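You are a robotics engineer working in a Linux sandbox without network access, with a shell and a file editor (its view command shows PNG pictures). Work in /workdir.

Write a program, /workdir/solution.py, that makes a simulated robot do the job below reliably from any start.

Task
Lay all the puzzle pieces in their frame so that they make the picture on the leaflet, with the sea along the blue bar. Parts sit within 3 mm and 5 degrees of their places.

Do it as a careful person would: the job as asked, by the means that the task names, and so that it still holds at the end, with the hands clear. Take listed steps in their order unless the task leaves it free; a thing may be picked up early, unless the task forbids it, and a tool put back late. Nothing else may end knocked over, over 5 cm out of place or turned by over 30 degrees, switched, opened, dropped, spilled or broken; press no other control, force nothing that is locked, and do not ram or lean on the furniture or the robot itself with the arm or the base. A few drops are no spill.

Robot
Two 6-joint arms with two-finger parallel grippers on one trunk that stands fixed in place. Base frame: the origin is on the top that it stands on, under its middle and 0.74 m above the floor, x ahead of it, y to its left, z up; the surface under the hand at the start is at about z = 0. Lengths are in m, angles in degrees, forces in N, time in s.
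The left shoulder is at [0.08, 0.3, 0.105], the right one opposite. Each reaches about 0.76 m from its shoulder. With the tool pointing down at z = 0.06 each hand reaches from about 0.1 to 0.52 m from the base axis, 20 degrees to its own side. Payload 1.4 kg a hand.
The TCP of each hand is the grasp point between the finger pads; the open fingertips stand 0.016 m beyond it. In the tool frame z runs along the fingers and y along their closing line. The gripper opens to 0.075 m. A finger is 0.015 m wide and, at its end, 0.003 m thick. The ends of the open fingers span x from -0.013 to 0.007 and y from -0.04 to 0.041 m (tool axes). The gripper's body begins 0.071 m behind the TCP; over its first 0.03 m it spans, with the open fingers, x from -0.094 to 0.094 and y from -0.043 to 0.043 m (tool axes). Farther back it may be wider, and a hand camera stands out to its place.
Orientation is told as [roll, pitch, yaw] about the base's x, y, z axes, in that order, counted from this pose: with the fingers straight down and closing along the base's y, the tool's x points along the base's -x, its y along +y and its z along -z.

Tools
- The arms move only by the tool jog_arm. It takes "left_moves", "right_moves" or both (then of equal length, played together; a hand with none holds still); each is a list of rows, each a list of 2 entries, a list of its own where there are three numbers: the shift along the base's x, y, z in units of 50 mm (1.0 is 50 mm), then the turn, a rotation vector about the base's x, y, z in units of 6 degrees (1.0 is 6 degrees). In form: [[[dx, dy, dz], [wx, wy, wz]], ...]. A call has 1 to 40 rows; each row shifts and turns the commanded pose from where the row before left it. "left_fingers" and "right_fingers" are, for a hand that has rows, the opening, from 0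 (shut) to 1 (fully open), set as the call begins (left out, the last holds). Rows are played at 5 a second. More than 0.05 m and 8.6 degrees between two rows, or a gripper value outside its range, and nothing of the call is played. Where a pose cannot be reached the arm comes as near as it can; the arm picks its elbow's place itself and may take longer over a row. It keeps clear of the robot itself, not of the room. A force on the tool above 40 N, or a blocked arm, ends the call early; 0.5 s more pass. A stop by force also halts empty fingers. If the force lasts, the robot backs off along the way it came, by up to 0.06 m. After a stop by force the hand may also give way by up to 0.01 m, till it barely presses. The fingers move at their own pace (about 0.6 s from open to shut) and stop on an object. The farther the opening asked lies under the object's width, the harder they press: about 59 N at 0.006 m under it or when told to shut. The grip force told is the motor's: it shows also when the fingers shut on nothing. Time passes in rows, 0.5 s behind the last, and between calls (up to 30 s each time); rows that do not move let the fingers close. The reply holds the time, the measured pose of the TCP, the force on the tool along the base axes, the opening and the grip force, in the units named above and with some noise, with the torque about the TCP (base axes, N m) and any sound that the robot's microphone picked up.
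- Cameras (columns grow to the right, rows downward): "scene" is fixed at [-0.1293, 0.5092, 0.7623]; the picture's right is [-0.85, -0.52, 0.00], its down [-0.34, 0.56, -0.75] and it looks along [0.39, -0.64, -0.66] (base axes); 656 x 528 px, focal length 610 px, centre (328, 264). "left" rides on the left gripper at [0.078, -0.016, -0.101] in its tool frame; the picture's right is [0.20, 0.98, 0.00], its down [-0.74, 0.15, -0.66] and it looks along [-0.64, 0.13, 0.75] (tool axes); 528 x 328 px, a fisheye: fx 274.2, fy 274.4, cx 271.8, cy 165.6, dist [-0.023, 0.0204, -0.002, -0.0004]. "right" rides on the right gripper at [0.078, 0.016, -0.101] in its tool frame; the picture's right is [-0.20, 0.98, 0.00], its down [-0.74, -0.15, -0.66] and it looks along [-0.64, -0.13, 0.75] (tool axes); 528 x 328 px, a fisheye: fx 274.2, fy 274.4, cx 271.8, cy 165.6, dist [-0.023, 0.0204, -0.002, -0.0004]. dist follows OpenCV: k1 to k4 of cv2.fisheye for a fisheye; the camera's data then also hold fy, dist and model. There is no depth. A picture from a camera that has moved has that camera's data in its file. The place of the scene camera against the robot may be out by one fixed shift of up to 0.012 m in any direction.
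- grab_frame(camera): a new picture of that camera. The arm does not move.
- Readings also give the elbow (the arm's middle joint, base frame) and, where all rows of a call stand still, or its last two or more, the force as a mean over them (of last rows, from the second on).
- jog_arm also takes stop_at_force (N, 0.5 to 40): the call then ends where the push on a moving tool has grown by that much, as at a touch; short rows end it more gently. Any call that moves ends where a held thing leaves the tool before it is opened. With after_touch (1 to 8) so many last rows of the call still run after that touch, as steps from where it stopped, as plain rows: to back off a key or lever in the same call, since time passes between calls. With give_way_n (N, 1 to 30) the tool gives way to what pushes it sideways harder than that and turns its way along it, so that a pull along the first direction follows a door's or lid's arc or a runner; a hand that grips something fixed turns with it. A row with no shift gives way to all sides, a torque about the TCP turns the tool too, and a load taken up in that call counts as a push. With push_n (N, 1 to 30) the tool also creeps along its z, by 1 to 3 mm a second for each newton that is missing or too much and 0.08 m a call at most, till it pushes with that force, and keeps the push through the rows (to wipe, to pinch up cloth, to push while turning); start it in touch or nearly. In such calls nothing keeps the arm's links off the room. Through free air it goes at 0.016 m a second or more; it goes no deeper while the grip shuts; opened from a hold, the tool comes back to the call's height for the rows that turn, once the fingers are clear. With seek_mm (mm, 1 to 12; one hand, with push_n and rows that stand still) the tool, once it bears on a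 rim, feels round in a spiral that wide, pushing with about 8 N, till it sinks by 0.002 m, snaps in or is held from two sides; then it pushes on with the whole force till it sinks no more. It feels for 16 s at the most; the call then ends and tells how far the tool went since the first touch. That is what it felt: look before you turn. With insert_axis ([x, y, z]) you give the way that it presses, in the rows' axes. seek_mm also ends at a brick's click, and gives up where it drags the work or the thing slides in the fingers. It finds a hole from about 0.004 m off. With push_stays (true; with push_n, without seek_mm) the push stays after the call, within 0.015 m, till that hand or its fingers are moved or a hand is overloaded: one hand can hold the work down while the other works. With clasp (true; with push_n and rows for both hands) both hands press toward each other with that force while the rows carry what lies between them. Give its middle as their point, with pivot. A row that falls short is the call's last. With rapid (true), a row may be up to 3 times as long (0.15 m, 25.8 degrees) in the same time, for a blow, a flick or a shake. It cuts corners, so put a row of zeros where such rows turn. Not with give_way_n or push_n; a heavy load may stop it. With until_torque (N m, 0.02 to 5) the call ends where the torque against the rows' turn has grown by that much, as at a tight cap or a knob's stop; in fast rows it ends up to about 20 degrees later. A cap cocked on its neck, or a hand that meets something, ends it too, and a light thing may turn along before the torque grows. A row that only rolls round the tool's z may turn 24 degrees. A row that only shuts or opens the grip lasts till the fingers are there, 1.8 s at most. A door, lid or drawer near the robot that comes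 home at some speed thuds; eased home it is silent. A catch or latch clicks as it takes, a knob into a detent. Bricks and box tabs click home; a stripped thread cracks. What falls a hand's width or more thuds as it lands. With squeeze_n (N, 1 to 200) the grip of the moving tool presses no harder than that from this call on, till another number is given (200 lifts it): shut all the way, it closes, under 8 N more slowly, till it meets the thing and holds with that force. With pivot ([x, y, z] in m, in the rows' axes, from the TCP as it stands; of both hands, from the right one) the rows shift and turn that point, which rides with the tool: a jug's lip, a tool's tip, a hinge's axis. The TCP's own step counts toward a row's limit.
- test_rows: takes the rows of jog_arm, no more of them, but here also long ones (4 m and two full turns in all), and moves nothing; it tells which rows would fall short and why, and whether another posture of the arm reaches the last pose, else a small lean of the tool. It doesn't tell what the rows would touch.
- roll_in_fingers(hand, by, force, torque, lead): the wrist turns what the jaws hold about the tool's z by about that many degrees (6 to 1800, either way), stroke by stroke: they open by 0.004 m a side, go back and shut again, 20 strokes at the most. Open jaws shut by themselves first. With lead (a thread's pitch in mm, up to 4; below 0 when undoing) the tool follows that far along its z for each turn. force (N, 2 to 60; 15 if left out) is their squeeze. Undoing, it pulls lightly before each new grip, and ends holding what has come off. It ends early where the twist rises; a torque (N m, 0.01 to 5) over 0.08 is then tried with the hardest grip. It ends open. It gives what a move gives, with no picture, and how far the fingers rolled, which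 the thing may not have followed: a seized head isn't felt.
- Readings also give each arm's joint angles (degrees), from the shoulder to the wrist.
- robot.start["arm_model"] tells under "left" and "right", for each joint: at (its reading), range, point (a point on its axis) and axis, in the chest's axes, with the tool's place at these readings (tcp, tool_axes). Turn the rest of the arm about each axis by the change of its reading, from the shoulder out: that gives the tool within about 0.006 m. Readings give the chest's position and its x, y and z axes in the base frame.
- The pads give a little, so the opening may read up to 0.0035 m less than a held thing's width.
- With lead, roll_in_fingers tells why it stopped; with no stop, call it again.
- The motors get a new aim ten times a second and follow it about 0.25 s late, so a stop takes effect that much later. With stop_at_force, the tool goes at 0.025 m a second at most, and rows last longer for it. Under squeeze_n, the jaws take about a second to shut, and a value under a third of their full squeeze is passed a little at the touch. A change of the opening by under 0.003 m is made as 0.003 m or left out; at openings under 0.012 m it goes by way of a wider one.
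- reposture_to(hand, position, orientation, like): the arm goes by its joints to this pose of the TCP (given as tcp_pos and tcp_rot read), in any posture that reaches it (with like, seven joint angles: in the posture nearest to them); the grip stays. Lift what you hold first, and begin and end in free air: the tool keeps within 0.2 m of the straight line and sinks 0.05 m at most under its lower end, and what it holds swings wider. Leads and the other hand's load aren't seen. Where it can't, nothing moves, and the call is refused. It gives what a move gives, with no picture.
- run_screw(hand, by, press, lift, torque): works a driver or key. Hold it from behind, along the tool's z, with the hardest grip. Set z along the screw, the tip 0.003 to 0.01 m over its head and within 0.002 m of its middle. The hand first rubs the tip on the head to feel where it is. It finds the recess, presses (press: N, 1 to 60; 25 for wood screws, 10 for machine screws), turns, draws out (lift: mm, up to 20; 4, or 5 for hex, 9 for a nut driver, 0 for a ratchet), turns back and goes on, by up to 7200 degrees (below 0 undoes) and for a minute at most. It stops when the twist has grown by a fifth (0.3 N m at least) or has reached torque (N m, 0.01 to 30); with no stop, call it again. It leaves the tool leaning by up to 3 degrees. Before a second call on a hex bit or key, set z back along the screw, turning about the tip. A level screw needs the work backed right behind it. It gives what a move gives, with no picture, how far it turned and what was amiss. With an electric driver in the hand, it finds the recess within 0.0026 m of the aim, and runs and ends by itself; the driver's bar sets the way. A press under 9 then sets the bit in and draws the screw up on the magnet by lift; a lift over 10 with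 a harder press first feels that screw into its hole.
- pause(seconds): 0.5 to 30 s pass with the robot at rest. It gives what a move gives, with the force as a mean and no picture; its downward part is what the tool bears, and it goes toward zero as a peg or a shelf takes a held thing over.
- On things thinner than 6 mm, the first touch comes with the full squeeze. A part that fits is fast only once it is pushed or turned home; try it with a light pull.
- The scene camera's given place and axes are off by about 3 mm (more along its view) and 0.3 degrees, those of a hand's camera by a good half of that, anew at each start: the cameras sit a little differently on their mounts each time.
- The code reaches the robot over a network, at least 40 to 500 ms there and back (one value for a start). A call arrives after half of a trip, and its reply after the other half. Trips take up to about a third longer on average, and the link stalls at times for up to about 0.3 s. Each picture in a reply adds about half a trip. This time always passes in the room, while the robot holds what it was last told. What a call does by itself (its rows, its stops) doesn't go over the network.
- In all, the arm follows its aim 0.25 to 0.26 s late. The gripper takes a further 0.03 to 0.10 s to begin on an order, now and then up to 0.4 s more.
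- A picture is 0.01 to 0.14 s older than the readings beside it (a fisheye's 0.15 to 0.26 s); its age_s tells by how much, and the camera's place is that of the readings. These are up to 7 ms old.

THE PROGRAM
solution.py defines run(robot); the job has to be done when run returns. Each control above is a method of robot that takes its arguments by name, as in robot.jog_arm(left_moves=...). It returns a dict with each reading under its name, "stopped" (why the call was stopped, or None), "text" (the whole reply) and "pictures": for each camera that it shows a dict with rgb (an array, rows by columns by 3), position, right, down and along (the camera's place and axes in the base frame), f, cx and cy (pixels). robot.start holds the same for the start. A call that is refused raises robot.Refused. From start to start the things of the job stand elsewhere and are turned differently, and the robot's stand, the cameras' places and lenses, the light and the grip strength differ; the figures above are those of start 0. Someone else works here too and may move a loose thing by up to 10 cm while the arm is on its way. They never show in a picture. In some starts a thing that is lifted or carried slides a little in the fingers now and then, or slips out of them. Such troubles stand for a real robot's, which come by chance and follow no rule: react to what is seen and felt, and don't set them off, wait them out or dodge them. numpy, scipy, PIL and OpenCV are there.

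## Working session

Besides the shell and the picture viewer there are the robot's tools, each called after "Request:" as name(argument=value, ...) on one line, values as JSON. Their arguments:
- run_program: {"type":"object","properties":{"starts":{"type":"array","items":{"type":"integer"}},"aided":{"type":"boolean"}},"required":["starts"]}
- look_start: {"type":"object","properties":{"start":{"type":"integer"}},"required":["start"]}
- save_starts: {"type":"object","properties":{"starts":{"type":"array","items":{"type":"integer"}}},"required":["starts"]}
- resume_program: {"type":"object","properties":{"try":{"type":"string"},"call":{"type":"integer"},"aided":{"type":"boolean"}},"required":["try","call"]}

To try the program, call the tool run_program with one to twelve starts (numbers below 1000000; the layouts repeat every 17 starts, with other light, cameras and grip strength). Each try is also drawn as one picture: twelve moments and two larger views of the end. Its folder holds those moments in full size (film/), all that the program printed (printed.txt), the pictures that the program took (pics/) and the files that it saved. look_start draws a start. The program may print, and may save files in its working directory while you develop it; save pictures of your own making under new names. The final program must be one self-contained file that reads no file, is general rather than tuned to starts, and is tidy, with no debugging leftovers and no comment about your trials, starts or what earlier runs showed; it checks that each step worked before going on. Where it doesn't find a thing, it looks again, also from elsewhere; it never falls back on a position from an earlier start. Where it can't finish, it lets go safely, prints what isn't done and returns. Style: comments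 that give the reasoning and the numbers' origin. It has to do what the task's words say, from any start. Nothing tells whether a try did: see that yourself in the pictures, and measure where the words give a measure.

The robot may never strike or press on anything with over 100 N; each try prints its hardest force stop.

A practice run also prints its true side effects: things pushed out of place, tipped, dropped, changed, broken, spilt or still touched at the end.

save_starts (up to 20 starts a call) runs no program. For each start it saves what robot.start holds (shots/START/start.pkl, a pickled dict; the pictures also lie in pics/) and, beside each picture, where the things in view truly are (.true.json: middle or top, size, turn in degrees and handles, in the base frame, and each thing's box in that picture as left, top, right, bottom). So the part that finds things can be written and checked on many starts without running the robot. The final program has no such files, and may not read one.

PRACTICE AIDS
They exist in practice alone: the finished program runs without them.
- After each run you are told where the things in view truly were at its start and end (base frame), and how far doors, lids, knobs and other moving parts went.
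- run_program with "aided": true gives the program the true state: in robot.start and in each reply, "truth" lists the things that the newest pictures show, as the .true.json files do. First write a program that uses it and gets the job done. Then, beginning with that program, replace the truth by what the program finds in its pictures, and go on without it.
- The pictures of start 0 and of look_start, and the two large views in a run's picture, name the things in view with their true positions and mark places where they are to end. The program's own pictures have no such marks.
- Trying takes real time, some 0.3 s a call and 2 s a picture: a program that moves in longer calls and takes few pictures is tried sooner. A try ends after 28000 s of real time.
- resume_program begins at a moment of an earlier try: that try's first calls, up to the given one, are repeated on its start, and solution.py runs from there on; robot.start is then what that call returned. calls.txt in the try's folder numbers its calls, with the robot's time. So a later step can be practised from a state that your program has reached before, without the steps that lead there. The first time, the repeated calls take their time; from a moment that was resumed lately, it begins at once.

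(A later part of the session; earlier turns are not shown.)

Request:
run_program(starts=[1000,1001,1002,1003,1004,1005,1006,1007,1008,1009,1010,1011])

```text
start 1000: the program ran to its end; ended at 1046 s after 519 calls; force stops 0; side effects: none; picture: runs/015_start1000/film.png
truly, at the start (base frame, m): puzzle frame middle [0.316, 0.15, 0.007], turned -90.0 degrees; puzzle piece middle [0.098, 0.43, 0.012], turned -162.0 degrees; puzzle piece middle [0.42, -0.11, 0.018], turned -24.0 degrees; puzzle piece middle [0.274, 0.442, 0.018], turned 175.0 degrees; puzzle piece middle [0.418, -0.222, 0.018], turned 158.0 degrees; puzzle piece middle [0.48, 0.062, 0.012], turned 3.0 degrees; puzzle piece middle [0.264, -0.054, 0.018], turned 3.0 degrees; puzzle piece middle [0.467, 0.535, 0.018], turned 104.0 degrees; puzzle piece middle [0.476, 0.152, 0.012], turned -103.0 degrees; puzzle piece middle [0.367, 0.448, 0.018], turned -6.0 degrees; puzzle piece middle [0.282, -0.18, 0.018], turned -80.0 degrees; puzzle piece middle [0.04, -0.151, 0.012], turned -84.0 degrees; puzzle piece middle [0.263, 0.351, 0.018], turned 0.0 degrees; round sun piece middle [0.445, 0.415, 0.018], turned -94.0 degrees; first puzzle tray middle [0.367, 0.448, 0.006], turned -90.0 degrees; second puzzle tray middle [0.356, -0.14, 0.006], turned -90.0 degrees
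truly, at the end (base frame, m): puzzle frame middle [0.316, 0.15, 0.007], turned -90.0 degrees; puzzle piece middle [0.268, 0.234, 0.02], turned -90.0 degrees; puzzle piece middle [0.261, 0.185, 0.02], turned -90.0 degrees; puzzle piece middle [0.267, 0.128, 0.02], turned -90.0 degrees; puzzle piece middle [0.262, 0.072, 0.02], turned -90.0 degrees; puzzle piece middle [0.323, 0.228, 0.02], turned -90.0 degrees; puzzle piece middle [0.311, 0.173, 0.02], turned -90.0 degrees; puzzle piece middle [0.324, 0.117, 0.02], turned -90.0 degrees; puzzle piece middle [0.312, 0.066, 0.02], turned -90.0 degrees; puzzle piece middle [0.374, 0.234, 0.02], turned -90.0 degrees; puzzle piece middle [0.368, 0.185, 0.02], turned -90.0 degrees; puzzle piece middle [0.373, 0.129, 0.02], turned -90.0 degrees; puzzle piece middle [0.367, 0.072, 0.02], turned -90.0 degrees; round sun piece middle [0.346, 0.094, 0.02], turned 36.0 degrees; first puzzle tray middle [0.367, 0.448, 0.006], turned -90.0 degrees; box of coloured card middle [-0.005, -0.68, 0.029], turned -180.0 degrees
piece 2 laid, 0.5 mm from its place
piece 0 laid, 0.5 mm from its place
piece 6 laid, 0.5 mm from its place
piece 7 laid, 0.3 mm from its place
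piece 4 laid, 0.5 mm from its place
piece 8 laid, 0.4 mm from its place
piece 9 laid, 0.3 mm from its place
piece 11 laid, 0.5 mm from its place
piece 3 laid, 0.2 mm from its place
piece 5 laid, 0.7 mm from its place
piece 10 laid, 0.3 mm from its place
piece 1 laid, 0.8 mm from its place
piece 12 laid, 0.2 mm from its place
the puzzle is laid

start 1001: the program ran to its end; ended at 726 s after 359 calls; force stops 0; side effects: none; picture: runs/015_start1001/film.png
truly, at the start (base frame, m): puzzle frame middle [0.316, -0.2, 0.007], turned -90.0 degrees; puzzle piece middle [0.281, 0.171, 0.018], turned -105.0 degrees; puzzle piece middle [0.468, -0.459, 0.018], turned 87.0 degrees; puzzle piece middle [0.147, 0.114, 0.012], turned 73.0 degrees; puzzle piece middle [0.347, -0.539, 0.018], turned -128.0 degrees; puzzle piece middle [0.362, -0.392, 0.018], turned -3.0 degrees; puzzle piece middle [0.248, -0.406, 0.018], turned 11.0 degrees; puzzle piece middle [0.48, 0.036, 0.018], turned -56.0 degrees; puzzle piece middle [0.356, -0.008, 0.018], turned -4.0 degrees; puzzle piece middle [0.345, 0.084, 0.018], turned 18.0 degrees; puzzle piece middle [0.069, -0.522, 0.012], turned -41.0 degrees; puzzle piece middle [0.251, -0.49, 0.018], turned 2.0 degrees; puzzle piece middle [0.252, -0.008, 0.018], turned 0.0 degrees; round sun piece middle [0.441, 0.126, 0.018], turned 92.0 degrees; first puzzle tray middle [0.356, 0.09, 0.006], turned -90.0 degrees; second puzzle tray middle [0.356, -0.49, 0.006], turned -90.0 degrees
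truly, at the end (base frame, m): puzzle frame middle [0.316, -0.2, 0.007], turned -90.0 degrees; puzzle piece middle [0.268, -0.116, 0.02], turned -90.0 degrees; puzzle piece middle [0.261, -0.165, 0.02], turned -90.0 degrees; puzzle piece middle [0.267, -0.222, 0.02], turned -90.0 degrees; puzzle piece middle [0.261, -0.278, 0.02], turned -90.0 degrees; puzzle piece middle [0.323, -0.122, 0.02], turned -90.0 degrees; puzzle piece middle [0.311, -0.178, 0.02], turned -90.0 degrees; puzzle piece middle [0.323, -0.234, 0.02], turned -90.0 degrees; puzzle piece middle [0.311, -0.284, 0.02], turned -90.0 degrees; puzzle piece middle [0.372, -0.116, 0.02], turned -90.0 degrees; puzzle piece middle [0.367, -0.166, 0.02], turned -90.0 degrees; puzzle piece middle [0.372, -0.221, 0.02], turned -90.0 degrees; puzzle piece middle [0.366, -0.278, 0.02], turned -90.0 degrees; round sun piece middle [0.345, -0.257, 0.02], turned -160.0 degrees; second puzzle tray middle [0.356, -0.49, 0.006], turned -90.0 degrees
piece 1 laid, 0.3 mm from its place
piece 2 laid, 0.5 mm from its place
piece 3 laid, 0.2 mm from its place
piece 4 laid, 1.3 mm from its place
piece 5 laid, 1.2 mm from its place
piece 6 laid, 1.3 mm from its place
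piece 7 laid, 0.9 mm from its place
piece 8 laid, 0.9 mm from its place
piece 9 laid, 0.7 mm from its place
piece 10 laid, 1.8 mm from its place
piece 11 laid, 1.5 mm from its place
piece 0 laid, 0.5 mm from its place
piece 12 laid, 1.4 mm from its place
the puzzle is laid

start 1002: the program ran to its end; ended at 851 s after 384 calls; force stops 0; side effects: none; picture: runs/015_start1002/film.png
truly, at the start (base frame, m): puzzle frame middle [0.316, -0.2, 0.007], turned -90.0 degrees; puzzle piece middle [0.289, 0.195, 0.018], turned -8.0 degrees; puzzle piece middle [0.412, -0.6, 0.018], turned 17.0 degrees; puzzle piece middle [0.099, 0.073, 0.012], turned -14.0 degrees; puzzle piece middle [0.356, -0.494, 0.018], turned -8.0 degrees; puzzle piece middle [0.459, -0.414, 0.018], turned 168.0 degrees; puzzle piece middle [0.273, -0.405, 0.018], turned 1.0 degrees; puzzle piece middle [0.461, 0.084, 0.018], turned -91.0 degrees; puzzle piece middle [0.356, -0.008, 0.018], turned -4.0 degrees; puzzle piece middle [0.356, 0.09, 0.018], turned -6.0 degrees; puzzle piece middle [0.248, -0.598, 0.018], turned 41.0 degrees; puzzle piece middle [0.258, -0.491, 0.018], turned 0.0 degrees; puzzle piece middle [0.252, -0.008, 0.018], turned 0.0 degrees; round sun piece middle [0.356, 0.175, 0.018], turned -90.0 degrees; second puzzle tray middle [0.362, -0.494, 0.006], turned -92.0 degrees; first puzzle tray middle [0.356, 0.09, 0.006], turned -90.0 degrees
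truly, at the end (base frame, m): puzzle frame middle [0.316, -0.2, 0.007], turned -90.0 degrees; puzzle piece middle [0.268, -0.116, 0.02], turned -90.0 degrees; puzzle piece middle [0.261, -0.166, 0.02], turned -90.0 degrees; puzzle piece middle [0.267, -0.223, 0.02], turned -90.0 degrees; puzzle piece middle [0.261, -0.278, 0.02], turned -90.0 degrees; puzzle piece middle [0.323, -0.122, 0.02], turned -90.0 degrees; puzzle piece middle [0.311, -0.178, 0.02], turned -90.0 degrees; puzzle piece middle [0.323, -0.234, 0.02], turned -90.0 degrees; puzzle piece middle [0.31, -0.284, 0.02], turned -90.0 degrees; puzzle piece middle [0.373, -0.116, 0.02], turned -90.0 degrees; puzzle piece middle [0.367, -0.165, 0.02], turned -90.0 degrees; puzzle piece middle [0.373, -0.221, 0.02], turned -89.0 degrees; puzzle piece middle [0.368, -0.278, 0.02], turned -90.0 degrees; round sun piece middle [0.344, -0.256, 0.02], turned -122.0 degrees; second puzzle tray middle [0.362, -0.494, 0.006], turned -92.0 degrees
piece 1 laid, 0.4 mm from its place
piece 2 laid, 0.8 mm from its place
piece 0 laid, 0.4 mm from its place
piece 3 laid, 0.4 mm from its place
piece 4 laid, 0.4 mm from its place
piece 5 laid, 0.8 mm from its place
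piece 6 laid, 1.2 mm from its place
piece 7 laid, 0.5 mm from its place
piece 8 laid, 0.1 mm from its place
piece 9 laid, 0.9 mm from its place
piece 10 laid, 0.9 mm from its place
piece 11 laid, 0.6 mm from its place
piece 12 laid, 1.5 mm from its place
the puzzle is laid

start 1003: the program ran to its end; ended at 782 s after 407 calls; force stops 0; side effects: none; picture: runs/015_start1003/film.png
truly, at the start (base frame, m): puzzle frame middle [0.266, -0.25, 0.007], turned -90.0 degrees; puzzle piece middle [0.208, 0.139, 0.018], turned -1.0 degrees; puzzle piece middle [0.337, -0.542, 0.018], turned -133.0 degrees; puzzle piece middle [0.213, 0.034, 0.018], turned 175.0 degrees; puzzle piece middle [0.355, -0.644, 0.018], turned 99.0 degrees; puzzle piece middle [0.423, -0.232, 0.012], turned -96.0 degrees; puzzle piece middle [0.221, -0.53, 0.018], turned -46.0 degrees; puzzle piece middle [0.436, 0.021, 0.018], turned -45.0 degrees; puzzle piece middle [0.306, -0.058, 0.018], turned -4.0 degrees; puzzle piece middle [0.306, 0.04, 0.018], turned -6.0 degrees; puzzle piece middle [0.086, -0.651, 0.012], turned 93.0 degrees; puzzle piece middle [0.063, -0.462, 0.012], turned -176.0 degrees; puzzle piece middle [0.202, -0.058, 0.018], turned 0.0 degrees; round sun piece middle [0.314, 0.136, 0.018], turned 16.0 degrees; puzzle leaflet middle [0.586, -0.25, 0.133], turned -90.0 degrees; first puzzle tray middle [0.306, 0.04, 0.006], turned -90.0 degrees
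truly, at the end (base frame, m): puzzle frame middle [0.265, -0.251, 0.007], turned -90.0 degrees; puzzle piece middle [0.218, -0.167, 0.02], turned -91.0 degrees; puzzle piece middle [0.21, -0.216, 0.02], turned -90.0 degrees; puzzle piece middle [0.216, -0.273, 0.02], turned -90.0 degrees; puzzle piece middle [0.21, -0.329, 0.02], turned -90.0 degrees; puzzle piece middle [0.272, -0.173, 0.02], turned -91.0 degrees; puzzle piece middle [0.26, -0.229, 0.02], turned -90.0 degrees; puzzle piece middle [0.272, -0.285, 0.02], turned -90.0 degrees; puzzle piece middle [0.26, -0.335, 0.02], turned -90.0 degrees; puzzle piece middle [0.322, -0.168, 0.02], turned -90.0 degrees; puzzle piece middle [0.316, -0.217, 0.02], turned -90.0 degrees; puzzle piece middle [0.321, -0.273, 0.02], turned -90.0 degrees; puzzle piece middle [0.315, -0.329, 0.02], turned -90.0 degrees; round sun piece middle [0.293, -0.307, 0.02], turned 156.0 degrees; second puzzle tray middle [0.306, -0.54, 0.006], turned -90.0 degrees
piece 0 laid, 0.4 mm from its place
piece 2 laid, 0.6 mm from its place
piece 4 laid, 0.7 mm from its place
piece 6 laid, 1.3 mm from its place
piece 7 laid, 0.2 mm from its place
piece 8 laid, 1.1 mm from its place
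piece 9 laid, 1.3 mm from its place
piece 10 laid, 1.1 mm from its place
piece 5 laid, 1.8 mm from its place
piece 3: it does not lie right
piece 3 laid, 0.6 mm from its place
piece 1 laid, 0.4 mm from its place
piece 11 laid, 1.2 mm from its place
piece 12 laid, 0.8 mm from its place
the puzzle is laid

start 1004: the program ran to its end; ended at 735 s after 399 calls; force stops 0; side effects: none; picture: runs/015_start1004/film.png
truly, at the start (base frame, m): puzzle frame middle [0.316, 0.15, 0.007], turned -90.0 degrees; puzzle piece middle [0.123, 0.464, 0.012], turned 94.0 degrees; puzzle piece middle [0.457, -0.117, 0.018], turned 78.0 degrees; puzzle piece middle [0.274, 0.499, 0.018], turned 165.0 degrees; puzzle piece middle [0.382, -0.201, 0.018], turned -170.0 degrees; puzzle piece middle [0.371, -0.053, 0.018], turned -4.0 degrees; puzzle piece middle [0.273, -0.062, 0.018], turned 1.0 degrees; puzzle piece middle [0.473, 0.451, 0.018], turned -156.0 degrees; puzzle piece middle [0.365, 0.349, 0.018], turned -4.0 degrees; puzzle piece middle [0.366, 0.446, 0.018], turned -6.0 degrees; puzzle piece middle [0.293, -0.244, 0.018], turned 1.0 degrees; puzzle piece middle [0.125, -0.134, 0.012], turned -140.0 degrees; puzzle piece middle [0.262, 0.349, 0.018], turned 0.0 degrees; round sun piece middle [0.425, 0.554, 0.018], turned 35.0 degrees; second puzzle tray middle [0.363, -0.15, 0.006], turned -91.0 degrees; first puzzle tray middle [0.366, 0.446, 0.006], turned -90.0 degrees
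truly, at the end (base frame, m): puzzle frame middle [0.316, 0.15, 0.007], turned -90.0 degrees; puzzle piece middle [0.268, 0.234, 0.02], turned -90.0 degrees; puzzle piece middle [0.261, 0.185, 0.02], turned -90.0 degrees; puzzle piece middle [0.267, 0.128, 0.02], turned -90.0 degrees; puzzle piece middle [0.261, 0.072, 0.02], turned -89.0 degrees; puzzle piece middle [0.324, 0.228, 0.02], turned -90.0 degrees; puzzle piece middle [0.312, 0.172, 0.02], turned -90.0 degrees; puzzle piece middle [0.324, 0.116, 0.02], turned -90.0 degrees; puzzle piece middle [0.312, 0.066, 0.02], turned -90.0 degrees; puzzle piece middle [0.374, 0.234, 0.02], turned -90.0 degrees; puzzle piece middle [0.367, 0.184, 0.02], turned -90.0 degrees; puzzle piece middle [0.373, 0.129, 0.02], turned -90.0 degrees; puzzle piece middle [0.368, 0.072, 0.02], turned -90.0 degrees; first puzzle tray middle [0.366, 0.446, 0.006], turned -90.0 degrees; box of coloured card middle [-0.005, -0.68, 0.029], turned -180.0 degrees; second puzzle tray middle [0.363, -0.15, 0.006], turned -91.0 degrees
piece 0 laid, 0.5 mm from its place
piece 2 laid, 0.3 mm from its place
piece 4 laid, 0.5 mm from its place
piece 5 laid, 0.4 mm from its place
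piece 6 laid, 0.3 mm from its place
piece 7 laid, 0.3 mm from its place
piece 8 laid, 0.5 mm from its place
piece 10 laid, 1.0 mm from its place
piece 11 laid, 0.2 mm from its place
piece 1 laid, 0.6 mm from its place
piece 3 laid, 0.2 mm from its place
piece 9 laid, 0.6 mm from its place
piece 12 laid, 0.8 mm from its place
the puzzle is laid

start 1005: the program ran to its end; ended at 690 s after 369 calls; force stops 0; side effects: none; picture: runs/015_start1005/film.png
truly, at the start (base frame, m): puzzle frame middle [0.316, 0.25, 0.007], turned -90.0 degrees; puzzle piece middle [0.265, 0.659, 0.018], turned -1.0 degrees; puzzle piece middle [0.454, -0.001, 0.018], turned 81.0 degrees; puzzle piece middle [0.269, 0.554, 0.018], turned 174.0 degrees; puzzle piece middle [0.338, -0.14, 0.018], turned 107.0 degrees; puzzle piece middle [0.362, 0.058, 0.018], turned -3.0 degrees; puzzle piece middle [0.249, -0.009, 0.018], turned -92.0 degrees; puzzle piece middle [0.464, 0.596, 0.018], turned 99.0 degrees; puzzle piece middle [0.36, 0.461, 0.018], turned -5.0 degrees; puzzle piece middle [0.361, 0.559, 0.018], turned -6.0 degrees; puzzle piece middle [0.252, -0.138, 0.018], turned 2.0 degrees; puzzle piece middle [0.123, 0.024, 0.012], turned 119.0 degrees; puzzle piece middle [0.256, 0.462, 0.018], turned -1.0 degrees; round sun piece middle [0.333, 0.639, 0.018], turned -61.0 degrees; first puzzle tray middle [0.361, 0.559, 0.006], turned -91.0 degrees; second puzzle tray middle [0.356, -0.04, 0.006], turned -90.0 degrees
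truly, at the end (base frame, m): puzzle frame middle [0.316, 0.25, 0.007], turned -90.0 degrees; puzzle piece middle [0.268, 0.334, 0.02], turned -90.0 degrees; puzzle piece middle [0.261, 0.285, 0.02], turned -90.0 degrees; puzzle piece middle [0.267, 0.229, 0.02], turned -90.0 degrees; puzzle piece middle [0.261, 0.174, 0.02], turned -90.0 degrees; puzzle piece middle [0.322, 0.328, 0.02], turned -90.0 degrees; puzzle piece middle [0.311, 0.272, 0.02], turned -90.0 degrees; puzzle piece middle [0.323, 0.217, 0.02], turned -90.0 degrees; puzzle piece middle [0.311, 0.167, 0.02], turned -90.0 degrees; puzzle piece middle [0.372, 0.334, 0.02], turned -90.0 degrees; puzzle piece middle [0.366, 0.284, 0.02], turned -90.0 degrees; puzzle piece middle [0.372, 0.229, 0.02], turned -89.0 degrees; puzzle piece middle [0.366, 0.173, 0.02], turned -90.0 degrees; round sun piece middle [0.345, 0.195, 0.02], turned 62.0 degrees; first puzzle tray middle [0.361, 0.559, 0.006], turned -91.0 degrees; box of coloured card middle [-0.005, -0.58, 0.029], turned -180.0 degrees
piece 1 laid, 0.2 mm from its place
piece 2 laid, 0.3 mm from its place
piece 0 laid, 0.2 mm from its place
piece 4 laid, 0.8 mm from its place
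piece 5 laid, 1.1 mm from its place
piece 6 laid, 0.6 mm from its place
piece 7 laid, 0.9 mm from its place
piece 8 laid, 1.6 mm from its place
piece 9 laid, 1.6 mm from its place
piece 3 laid, 1.2 mm from its place
piece 10 laid, 1.1 mm from its place
piece 11 laid, 1.4 mm from its place
piece 12 laid, 0.8 mm from its place
the puzzle is laid

start 1006: the program ran to its end; ended at 678 s after 357 calls; force stops 0; side effects: none; picture: runs/015_start1006/film.png
truly, at the start (base frame, m): puzzle frame middle [0.266, 0.2, 0.007], turned -90.0 degrees; puzzle piece middle [0.208, 0.589, 0.018], turned -1.0 degrees; puzzle piece middle [0.395, -0.095, 0.018], turned -2.0 degrees; puzzle piece middle [0.081, 0.468, 0.012], turned -9.0 degrees; puzzle piece middle [0.294, -0.182, 0.018], turned -58.0 degrees; puzzle piece middle [0.306, -0.001, 0.018], turned 0.0 degrees; puzzle piece middle [0.208, -0.017, 0.018], turned 5.0 degrees; puzzle piece middle [0.411, 0.484, 0.018], turned -91.0 degrees; puzzle piece middle [0.425, 0.128, 0.012], turned 176.0 degrees; puzzle piece middle [0.318, 0.433, 0.018], turned 29.0 degrees; puzzle piece middle [0.204, -0.202, 0.018], turned 5.0 degrees; puzzle piece middle [0.199, -0.104, 0.018], turned 4.0 degrees; puzzle piece middle [0.202, 0.392, 0.018], turned 0.0 degrees; round sun piece middle [0.347, 0.575, 0.018], turned -75.0 degrees; first puzzle tray middle [0.306, 0.49, 0.006], turned -90.0 degrees; second puzzle tray middle [0.304, -0.099, 0.006], turned -88.0 degrees
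truly, at the end (base frame, m): puzzle frame middle [0.266, 0.2, 0.007], turned -90.0 degrees; puzzle piece middle [0.218, 0.285, 0.02], turned -90.0 degrees; puzzle piece middle [0.211, 0.235, 0.02], turned -90.0 degrees; puzzle piece middle [0.217, 0.179, 0.02], turned -90.0 degrees; puzzle piece middle [0.211, 0.122, 0.02], turned -90.0 degrees; puzzle piece middle [0.273, 0.278, 0.02], turned -90.0 degrees; puzzle piece middle [0.261, 0.223, 0.02], turned -90.0 degrees; puzzle piece middle [0.274, 0.167, 0.02], turned -90.0 degrees; puzzle piece middle [0.261, 0.117, 0.02], turned -90.0 degrees; puzzle piece middle [0.323, 0.284, 0.02], turned -90.0 degrees; puzzle piece middle [0.317, 0.235, 0.02], turned -91.0 degrees; puzzle piece middle [0.323, 0.179, 0.02], turned -90.0 degrees; puzzle piece middle [0.317, 0.122, 0.02], turned -90.0 degrees; round sun piece middle [0.294, 0.144, 0.02], turned -177.0 degrees; first puzzle tray middle [0.306, 0.49, 0.006], turned -90.0 degrees; box of coloured card middle [-0.055, -0.63, 0.029], turned -180.0 degrees
piece 1 laid, 0.6 mm from its place
piece 3 laid, 0.6 mm from its place
piece 4 laid, 0.9 mm from its place
piece 5 laid, 1.0 mm from its place
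piece 6 laid, 0.8 mm from its place
piece 7 laid, 0.9 mm from its place
piece 8 laid, 0.9 mm from its place
piece 9 laid, 1.0 mm from its place
piece 10 laid, 1.1 mm from its place
piece 11 laid, 0.7 mm from its place
piece 0 laid, 1.0 mm from its place
piece 2 laid, 0.5 mm from its place
piece 12 laid, 1.2 mm from its place
the puzzle is laid

start 1007: the program ran to its end; ended at 674 s after 360 calls; force stops 0; side effects: none; picture: runs/015_start1007/film.png
truly, at the start (base frame, m): puzzle frame middle [0.266, -0.25, 0.007], turned -90.0 degrees; puzzle piece middle [0.112, 0.141, 0.012], turned -151.0 degrees; puzzle piece middle [0.359, -0.531, 0.018], turned -98.0 degrees; puzzle piece middle [0.213, 0.034, 0.018], turned 175.0 degrees; puzzle piece middle [0.286, -0.558, 0.018], turned 88.0 degrees; puzzle piece middle [0.312, -0.442, 0.018], turned -3.0 degrees; puzzle piece middle [0.214, -0.454, 0.018], turned 3.0 degrees; puzzle piece middle [0.397, -0.027, 0.018], turned 166.0 degrees; puzzle piece middle [0.306, -0.058, 0.018], turned -4.0 degrees; puzzle piece middle [0.306, 0.04, 0.018], turned -6.0 degrees; puzzle piece middle [0.202, -0.638, 0.018], turned 2.0 degrees; puzzle piece middle [0.044, -0.469, 0.012], turned 58.0 degrees; puzzle piece middle [0.202, -0.058, 0.018], turned 0.0 degrees; round sun piece middle [0.34, 0.131, 0.018], turned -78.0 degrees; second puzzle tray middle [0.306, -0.54, 0.006], turned -90.0 degrees; first puzzle tray middle [0.306, 0.04, 0.006], turned -90.0 degrees
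truly, at the end (base frame, m): puzzle frame middle [0.266, -0.25, 0.007], turned -90.0 degrees; puzzle piece middle [0.218, -0.166, 0.02], turned -90.0 degrees; puzzle piece middle [0.211, -0.215, 0.02], turned -90.0 degrees; puzzle piece middle [0.217, -0.272, 0.02], turned -90.0 degrees; puzzle piece middle [0.211, -0.328, 0.02], turned -90.0 degrees; puzzle piece middle [0.273, -0.172, 0.02], turned -90.0 degrees; puzzle piece middle [0.261, -0.228, 0.02], turned -90.0 degrees; puzzle piece middle [0.273, -0.284, 0.02], turned -90.0 degrees; puzzle piece middle [0.261, -0.334, 0.02], turned -90.0 degrees; puzzle piece middle [0.323, -0.166, 0.02], turned -90.0 degrees; puzzle piece middle [0.317, -0.216, 0.02], turned -90.0 degrees; puzzle piece middle [0.322, -0.272, 0.02], turned -90.0 degrees; puzzle piece middle [0.317, -0.328, 0.02], turned -90.0 degrees; round sun piece middle [0.294, -0.307, 0.02], turned -154.0 degrees; second puzzle tray middle [0.306, -0.54, 0.006], turned -90.0 degrees
piece 0 laid, 0.3 mm from its place
piece 1 laid, 0.5 mm from its place
piece 2 laid, 0.3 mm from its place
piece 3 laid, 0.3 mm from its place
piece 4 laid, 0.9 mm from its place
piece 5 laid, 0.7 mm from its place
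piece 6 laid, 1.0 mm from its place
piece 7 laid, 0.6 mm from its place
piece 8 laid, 0.2 mm from its place
piece 9 laid, 0.8 mm from its place
piece 10 laid, 1.5 mm from its place
piece 11 laid, 1.1 mm from its place
piece 12 laid, 1.3 mm from its place
the puzzle is laid

start 1008: the program ran to its end; ended at 775 s after 381 calls; force stops 0; side effects: none; picture: runs/015_start1008/film.png
truly, at the start (base frame, m): puzzle frame middle [0.316, -0.2, 0.007], turned -90.0 degrees; puzzle piece middle [0.287, 0.162, 0.018], turned -91.0 degrees; puzzle piece middle [0.438, -0.492, 0.018], turned 119.0 degrees; puzzle piece middle [0.153, 0.217, 0.012], turned 11.0 degrees; puzzle piece middle [0.365, -0.595, 0.018], turned -74.0 degrees; puzzle piece middle [0.353, -0.404, 0.018], turned -7.0 degrees; puzzle piece middle [0.254, -0.407, 0.018], turned -1.0 degrees; puzzle piece middle [0.451, 0.155, 0.018], turned 84.0 degrees; puzzle piece middle [0.356, -0.008, 0.018], turned -4.0 degrees; puzzle piece middle [0.356, 0.09, 0.018], turned -6.0 degrees; puzzle piece middle [0.228, -0.59, 0.018], turned -2.0 degrees; puzzle piece middle [0.235, -0.493, 0.018], turned -3.0 degrees; puzzle piece middle [0.252, -0.008, 0.018], turned 0.0 degrees; round sun piece middle [0.423, 0.08, 0.018], turned -39.0 degrees; second puzzle tray middle [0.339, -0.5, 0.006], turned -94.0 degrees; first puzzle tray middle [0.356, 0.09, 0.006], turned -90.0 degrees
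truly, at the end (base frame, m): puzzle frame middle [0.316, -0.2, 0.007], turned -90.0 degrees; puzzle piece middle [0.267, -0.117, 0.02], turned -90.0 degrees; puzzle piece middle [0.261, -0.166, 0.02], turned -90.0 degrees; puzzle piece middle [0.267, -0.222, 0.02], turned -90.0 degrees; puzzle piece middle [0.261, -0.278, 0.02], turned -90.0 degrees; puzzle piece middle [0.322, -0.122, 0.02], turned -90.0 degrees; puzzle piece middle [0.31, -0.178, 0.02], turned -90.0 degrees; puzzle piece middle [0.323, -0.234, 0.02], turned -90.0 degrees; puzzle piece middle [0.31, -0.284, 0.02], turned -90.0 degrees; puzzle piece middle [0.373, -0.116, 0.02], turned -90.0 degrees; puzzle piece middle [0.367, -0.166, 0.02], turned -90.0 degrees; puzzle piece middle [0.373, -0.221, 0.02], turned -89.0 degrees; puzzle piece middle [0.368, -0.278, 0.02], turned -90.0 degrees; round sun piece middle [0.346, -0.256, 0.02], turned -60.0 degrees; second puzzle tray middle [0.339, -0.5, 0.006], turned -94.0 degrees
piece 0 laid, 0.7 mm from its place
piece 1 laid, 0.9 mm from its place
piece 4 laid, 0.9 mm from its place
piece 3 laid, 0.6 mm from its place
piece 5 laid, 1.4 mm from its place
piece 7 laid, 0.8 mm from its place
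piece 8 laid, 0.6 mm from its place
piece 9 laid, 0.9 mm from its place
piece 10 laid, 1.3 mm from its place
piece 11 laid, 0.4 mm from its place
piece 2 laid, 0.7 mm from its place
piece 6 laid, 0.3 mm from its place
piece 12 laid, 0.7 mm from its place
the puzzle is laid

start 1009: the program ran to its end; ended at 962 s after 497 calls; force stops 0; side effects: none; picture: runs/015_start1009/film.png
truly, at the start (base frame, m): puzzle frame middle [0.266, 0.2, 0.007], turned -90.0 degrees; puzzle piece middle [0.217, 0.59, 0.018], turned 0.0 degrees; puzzle piece middle [0.421, -0.064, 0.018], turned -116.0 degrees; puzzle piece middle [0.223, 0.485, 0.018], turned 175.0 degrees; puzzle piece middle [0.3, -0.089, 0.018], turned -6.0 degrees; puzzle piece middle [0.337, 0.012, 0.018], turned 90.0 degrees; puzzle piece middle [0.214, -0.004, 0.018], turned 3.0 degrees; puzzle piece middle [0.42, 0.558, 0.018], turned -134.0 degrees; puzzle piece middle [0.419, 0.256, 0.012], turned 27.0 degrees; puzzle piece middle [0.33, 0.447, 0.018], turned 141.0 degrees; puzzle piece middle [0.202, -0.188, 0.018], turned 2.0 degrees; puzzle piece middle [0.093, -0.084, 0.012], turned -92.0 degrees; puzzle piece middle [0.212, 0.394, 0.018], turned 0.0 degrees; round sun piece middle [0.33, 0.557, 0.018], turned 156.0 degrees; first puzzle tray middle [0.315, 0.492, 0.006], turned -90.0 degrees; second puzzle tray middle [0.306, -0.09, 0.006], turned -90.0 degrees
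truly, at the end (base frame, m): puzzle frame middle [0.266, 0.2, 0.007], turned -90.0 degrees; puzzle piece middle [0.218, 0.285, 0.02], turned -90.0 degrees; puzzle piece middle [0.211, 0.236, 0.02], turned -90.0 degrees; puzzle piece middle [0.217, 0.179, 0.02], turned -90.0 degrees; puzzle piece middle [0.211, 0.123, 0.02], turned -90.0 degrees; puzzle piece middle [0.273, 0.278, 0.02], turned -90.0 degrees; puzzle piece middle [0.261, 0.223, 0.02], turned -91.0 degrees; puzzle piece middle [0.273, 0.167, 0.02], turned -90.0 degrees; puzzle piece middle [0.261, 0.118, 0.02], turned -90.0 degrees; puzzle piece middle [0.323, 0.284, 0.02], turned -90.0 degrees; puzzle piece middle [0.317, 0.235, 0.02], turned -90.0 degrees; puzzle piece middle [0.322, 0.18, 0.02], turned -91.0 degrees; puzzle piece middle [0.316, 0.123, 0.02], turned -91.0 degrees; round sun piece middle [0.294, 0.146, 0.02], turned -113.0 degrees; first puzzle tray middle [0.315, 0.492, 0.006], turned -90.0 degrees; box of coloured card middle [-0.055, -0.63, 0.029], turned -180.0 degrees
piece 1 laid, 1.4 mm from its place
piece 2 laid, 1.2 mm from its place
piece 3: it does not go into its hole
piece 3: it does not go into its hole
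piece 3 laid, 0.9 mm from its place
piece 4 laid, 0.9 mm from its place
piece 5 laid, 0.5 mm from its place
piece 6 laid, 0.9 mm from its place
piece 7 laid, 1.6 mm from its place
piece 8 laid, 0.6 mm from its place
piece 9 laid, 1.1 mm from its place
piece 10 laid, 1.4 mm from its place
piece 11 laid, 1.6 mm from its place
piece 0 laid, 0.9 mm from its place
piece 12: it does not lie right
piece 12 laid, 1.7 mm from its place
the puzzle is laid

start 1010: the program ran to its end; ended at 883 s after 419 calls; force stops 0; side effects: none; picture: runs/015_start1010/film.png
truly, at the start (base frame, m): puzzle frame middle [0.316, 0.25, 0.007], turned -90.0 degrees; puzzle piece middle [0.109, 0.543, 0.012], turned 57.0 degrees; puzzle piece middle [0.47, -0.006, 0.018], turned 174.0 degrees; puzzle piece middle [0.262, 0.615, 0.018], turned -175.0 degrees; puzzle piece middle [0.357, -0.049, 0.018], turned -6.0 degrees; puzzle piece middle [0.369, 0.048, 0.018], turned -3.0 degrees; puzzle piece middle [0.271, 0.037, 0.018], turned 3.0 degrees; puzzle piece middle [0.461, 0.534, 0.018], turned -91.0 degrees; puzzle piece middle [0.356, 0.442, 0.018], turned -4.0 degrees; puzzle piece middle [0.356, 0.54, 0.018], turned -6.0 degrees; puzzle piece middle [0.258, -0.147, 0.018], turned 2.0 degrees; puzzle piece middle [0.121, -0.093, 0.012], turned 106.0 degrees; puzzle piece middle [0.252, 0.442, 0.018], turned 0.0 degrees; round sun piece middle [0.427, 0.627, 0.018], turned -144.0 degrees; first puzzle tray middle [0.356, 0.54, 0.006], turned -90.0 degrees; second puzzle tray middle [0.363, -0.049, 0.006], turned -90.0 degrees
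truly, at the end (base frame, m): puzzle frame middle [0.316, 0.25, 0.007], turned -90.0 degrees; puzzle piece middle [0.268, 0.334, 0.02], turned -90.0 degrees; puzzle piece middle [0.261, 0.285, 0.02], turned -90.0 degrees; puzzle piece middle [0.267, 0.228, 0.02], turned -90.0 degrees; puzzle piece middle [0.262, 0.172, 0.02], turned -90.0 degrees; puzzle piece middle [0.324, 0.328, 0.02], turned -90.0 degrees; puzzle piece middle [0.311, 0.273, 0.02], turned -90.0 degrees; puzzle piece middle [0.324, 0.217, 0.02], turned -89.0 degrees; puzzle piece middle [0.312, 0.166, 0.02], turned -90.0 degrees; puzzle piece middle [0.374, 0.334, 0.02], turned -90.0 degrees; puzzle piece middle [0.367, 0.285, 0.02], turned -90.0 degrees; puzzle piece middle [0.373, 0.229, 0.02], turned -90.0 degrees; puzzle piece middle [0.367, 0.172, 0.02], turned -90.0 degrees; round sun piece middle [0.345, 0.195, 0.02], turned -53.0 degrees; first puzzle tray middle [0.356, 0.54, 0.006], turned -90.0 degrees; box of coloured card middle [-0.005, -0.58, 0.029], turned -180.0 degrees
piece 1 laid, 0.2 mm from its place
piece 2 laid, 0.1 mm from its place
piece 3 laid, 0.3 mm from its place
piece 4 laid, 0.5 mm from its place
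piece 5 laid, 0.3 mm from its place
piece 6: it is not under the hand
piece 6 laid, 0.3 mm from its place
piece 7 laid, 0.0 mm from its place
piece 8 laid, 0.2 mm from its place
piece 9 laid, 0.5 mm from its place
piece 10 laid, 0.3 mm from its place
piece 11 laid, 0.5 mm from its place
piece 0 laid, 0.3 mm from its place
piece 12 laid, 0.7 mm from its place
the puzzle is laid

start 1011: the program ran to its end; ended at 919 s after 412 calls; force stops 0; side effects: none; picture: runs/015_start1011/film.png
truly, at the start (base frame, m): puzzle frame middle [0.316, -0.2, 0.007], turned -90.0 degrees; puzzle piece middle [0.258, 0.189, 0.018], turned -1.0 degrees; puzzle piece middle [0.437, -0.474, 0.018], turned 31.0 degrees; puzzle piece middle [0.263, 0.084, 0.018], turned 175.0 degrees; puzzle piece middle [0.474, -0.591, 0.018], turned -94.0 degrees; puzzle piece middle [0.473, -0.216, 0.012], turned -11.0 degrees; puzzle piece middle [0.267, -0.41, 0.018], turned 4.0 degrees; puzzle piece middle [0.451, 0.119, 0.018], turned -114.0 degrees; puzzle piece middle [0.441, 0.012, 0.018], turned -144.0 degrees; puzzle piece middle [0.356, 0.09, 0.018], turned -6.0 degrees; puzzle piece middle [0.257, -0.595, 0.018], turned 3.0 degrees; puzzle piece middle [0.123, -0.463, 0.012], turned 139.0 degrees; puzzle piece middle [0.252, -0.008, 0.018], turned 0.0 degrees; round sun piece middle [0.32, 0.198, 0.018], turned -26.0 degrees; first puzzle tray middle [0.356, 0.09, 0.006], turned -90.0 degrees; second puzzle tray middle [0.36, -0.495, 0.006], turned -89.0 degrees
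truly, at the end (base frame, m): puzzle frame middle [0.316, -0.2, 0.007], turned -90.0 degrees; puzzle piece middle [0.268, -0.117, 0.02], turned -90.0 degrees; puzzle piece middle [0.261, -0.166, 0.02], turned -90.0 degrees; puzzle piece middle [0.267, -0.223, 0.02], turned -90.0 degrees; puzzle piece middle [0.261, -0.279, 0.02], turned -90.0 degrees; puzzle piece middle [0.323, -0.122, 0.02], turned -90.0 degrees; puzzle piece middle [0.311, -0.178, 0.02], turned -89.0 degrees; puzzle piece middle [0.323, -0.234, 0.02], turned -89.0 degrees; puzzle piece middle [0.311, -0.284, 0.02], turned -89.0 degrees; puzzle piece middle [0.374, -0.117, 0.02], turned -90.0 degrees; puzzle piece middle [0.367, -0.166, 0.02], turned -90.0 degrees; puzzle piece middle [0.373, -0.221, 0.02], turned -90.0 degrees; puzzle piece middle [0.368, -0.278, 0.02], turned -90.0 degrees; round sun piece middle [0.345, -0.255, 0.02], turned -63.0 degrees; second puzzle tray middle [0.36, -0.495, 0.006], turned -89.0 degrees
piece 0 laid, 0.7 mm from its place
piece 1 laid, 1.1 mm from its place
piece 2 laid, 0.9 mm from its place
piece 3 laid, 1.0 mm from its place
piece 5 laid, 0.7 mm from its place
piece 7 laid, 0.6 mm from its place
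piece 8 laid, 0.8 mm from its place
piece 9 laid, 1.0 mm from its place
piece 10 laid, 0.9 mm from its place
piece 11 laid, 0.4 mm from its place
piece 6 laid, 0.5 mm from its place
piece 4 laid, 0.7 mm from its place
piece 12 laid, 0.4 mm from its place
the puzzle is laid
```

```bash
cd /workdir && ls runs/015_start1004/pics | tail -8; ls runs/015_start1004/film; tail -12 runs/015_start1004/calls.txt | cut -c1-200; grep -il "stopped\|thud\|left the" runs/015_*/calls.txt; python - <<'E'
import cv2,glob,numpy as np
ims=[]
for s in range(1000,1012):
    f=sorted(glob.glob(f'/workdir/runs/015_start{s}/pics/*.png'))[-1]
    im=cv2.imread(f)[:270]; cv2.putText(im,f'{s} {f[-13:]}',(5,260),0,.6,(0,255,255),2); ims.append(im)
cv2.imwrite('/workdir/dev/a.png',np.vstack([np.hstack(ims[i:i+3]) for i in range(0,12,3)]))
E
```

```text
430_left.json
430_left.png
434_left.json
434_left.png
438_left.json
438_left.png
443_left.json
443_left.png
00_0s.png
01_35s.png
02_71s.png
03_100s.png
04_129s.png
05_170s.png
06_229s.png
07_285s.png
08_369s.png
09_461s.png
10_611s.png
11_735s.png
388 718.2 s jog_arm
389 718.3 s grab_frame
390 721.0 s test_rows
391 721.8 s reposture_to
392 723.4 s jog_arm
393 723.5 s grab_frame
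394 724.5 s test_rows
395 725.2 s reposture_to
396 727.2 s jog_arm
397 727.3 s grab_frame
398 728.7 s reposture_to
399 735.3 s jog_arm
```

View /workdir/dev/a.png

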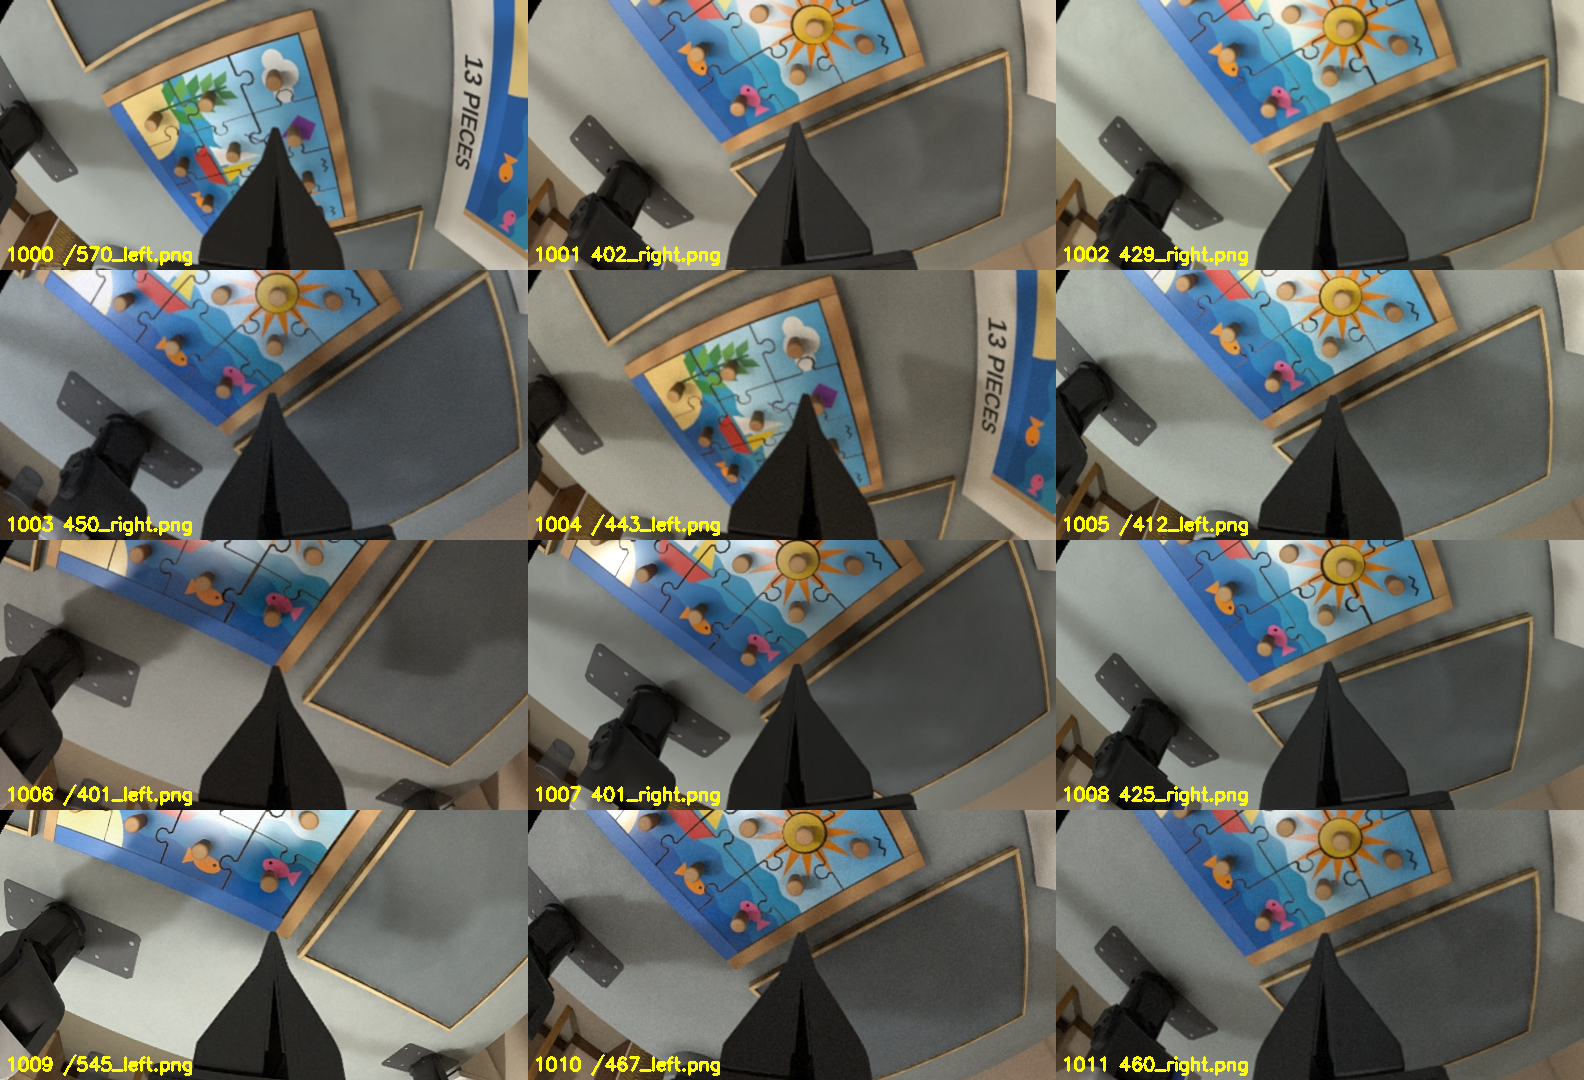

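View /workdir/runs/015_start1004/film.png

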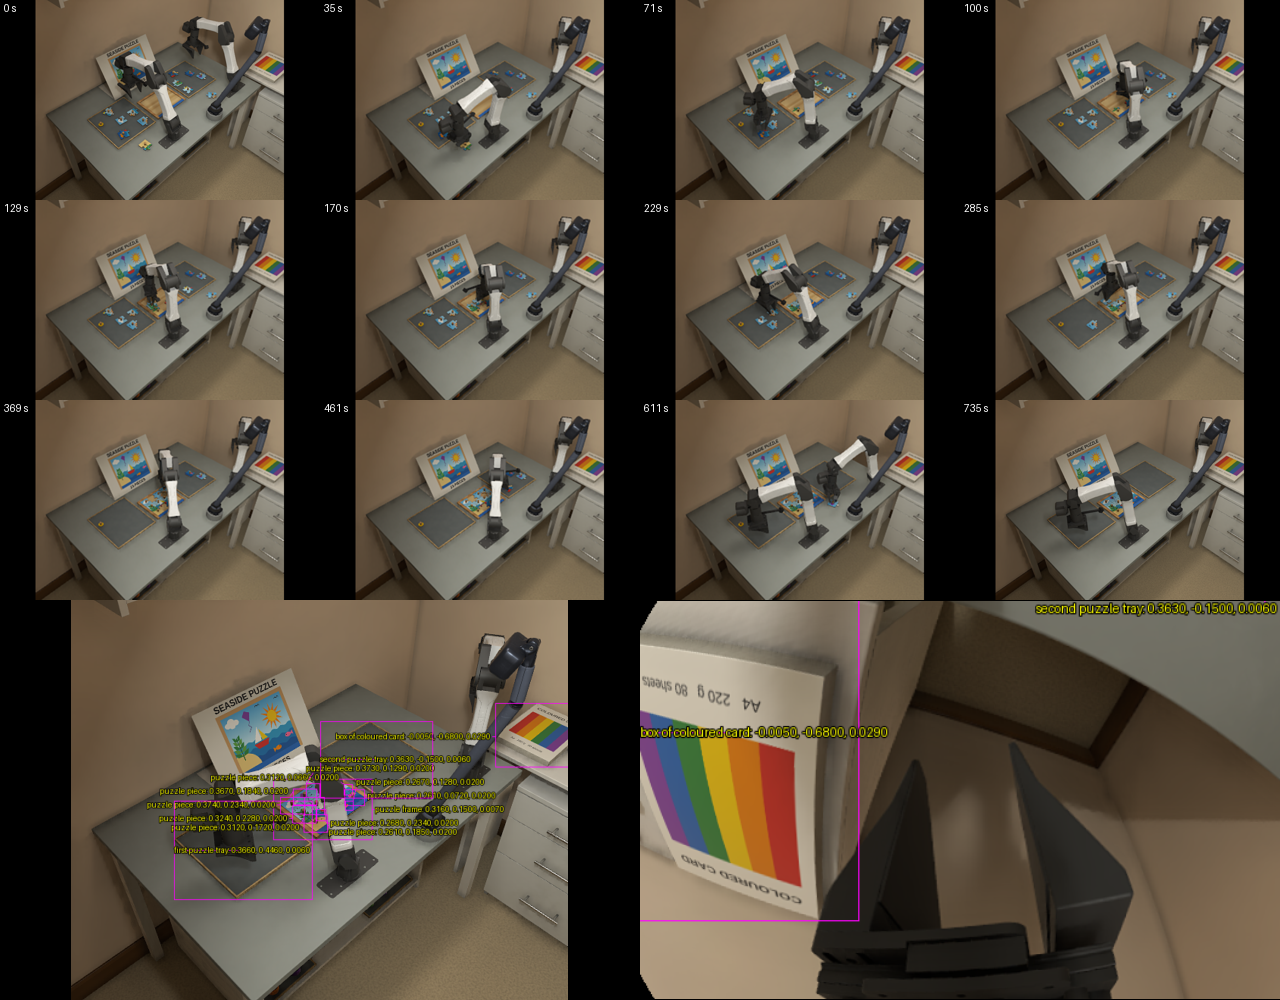

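```bash
cd /workdir && md5sum solution.py && ls runs/015_start1004/pics | tail -20 && wc solution.py
```

```text
0286a3ed8414b3f1c819bf70e9603162  solution.py
414_left.json
414_left.png
419_left.json
419_left.png
421_left.json
421_left.png
423_left.json
423_left.png
425_left.json
425_left.png
427_left.json
427_left.png
430_left.json
430_left.png
434_left.json
434_left.png
438_left.json
438_left.png
443_left.json
443_left.png
 1581  9921 77773 solution.py
```

```bash
cd /workdir && python3 -c "
from PIL import Image
ims=[Image.open(f'runs/015_start1004/pics/{n}_left.png').convert('RGB').resize((792,492),Image.LANCZOS) for n in (430,434,438,443)]
m=Image.new('RGB',(1584,984))
for i,im in enumerate(ims): m.paste(im,((i%2)*792,(i//2)*492))
m.save('/tmp/m1004.png')
"; tail -20 runs/015_start1004/printed.txt
```

```text
piece 0 laid, 0.5 mm from its place
piece 2 laid, 0.3 mm from its place
piece 4 laid, 0.5 mm from its place
piece 5 laid, 0.4 mm from its place
piece 6 laid, 0.3 mm from its place
piece 7 laid, 0.3 mm from its place
piece 8 laid, 0.5 mm from its place
piece 10 laid, 1.0 mm from its place
piece 11 laid, 0.2 mm from its place
piece 1 laid, 0.6 mm from its place
piece 3 laid, 0.2 mm from its place
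piece 9 laid, 0.6 mm from its place
piece 12 laid, 0.8 mm from its place
the puzzle is laid
```

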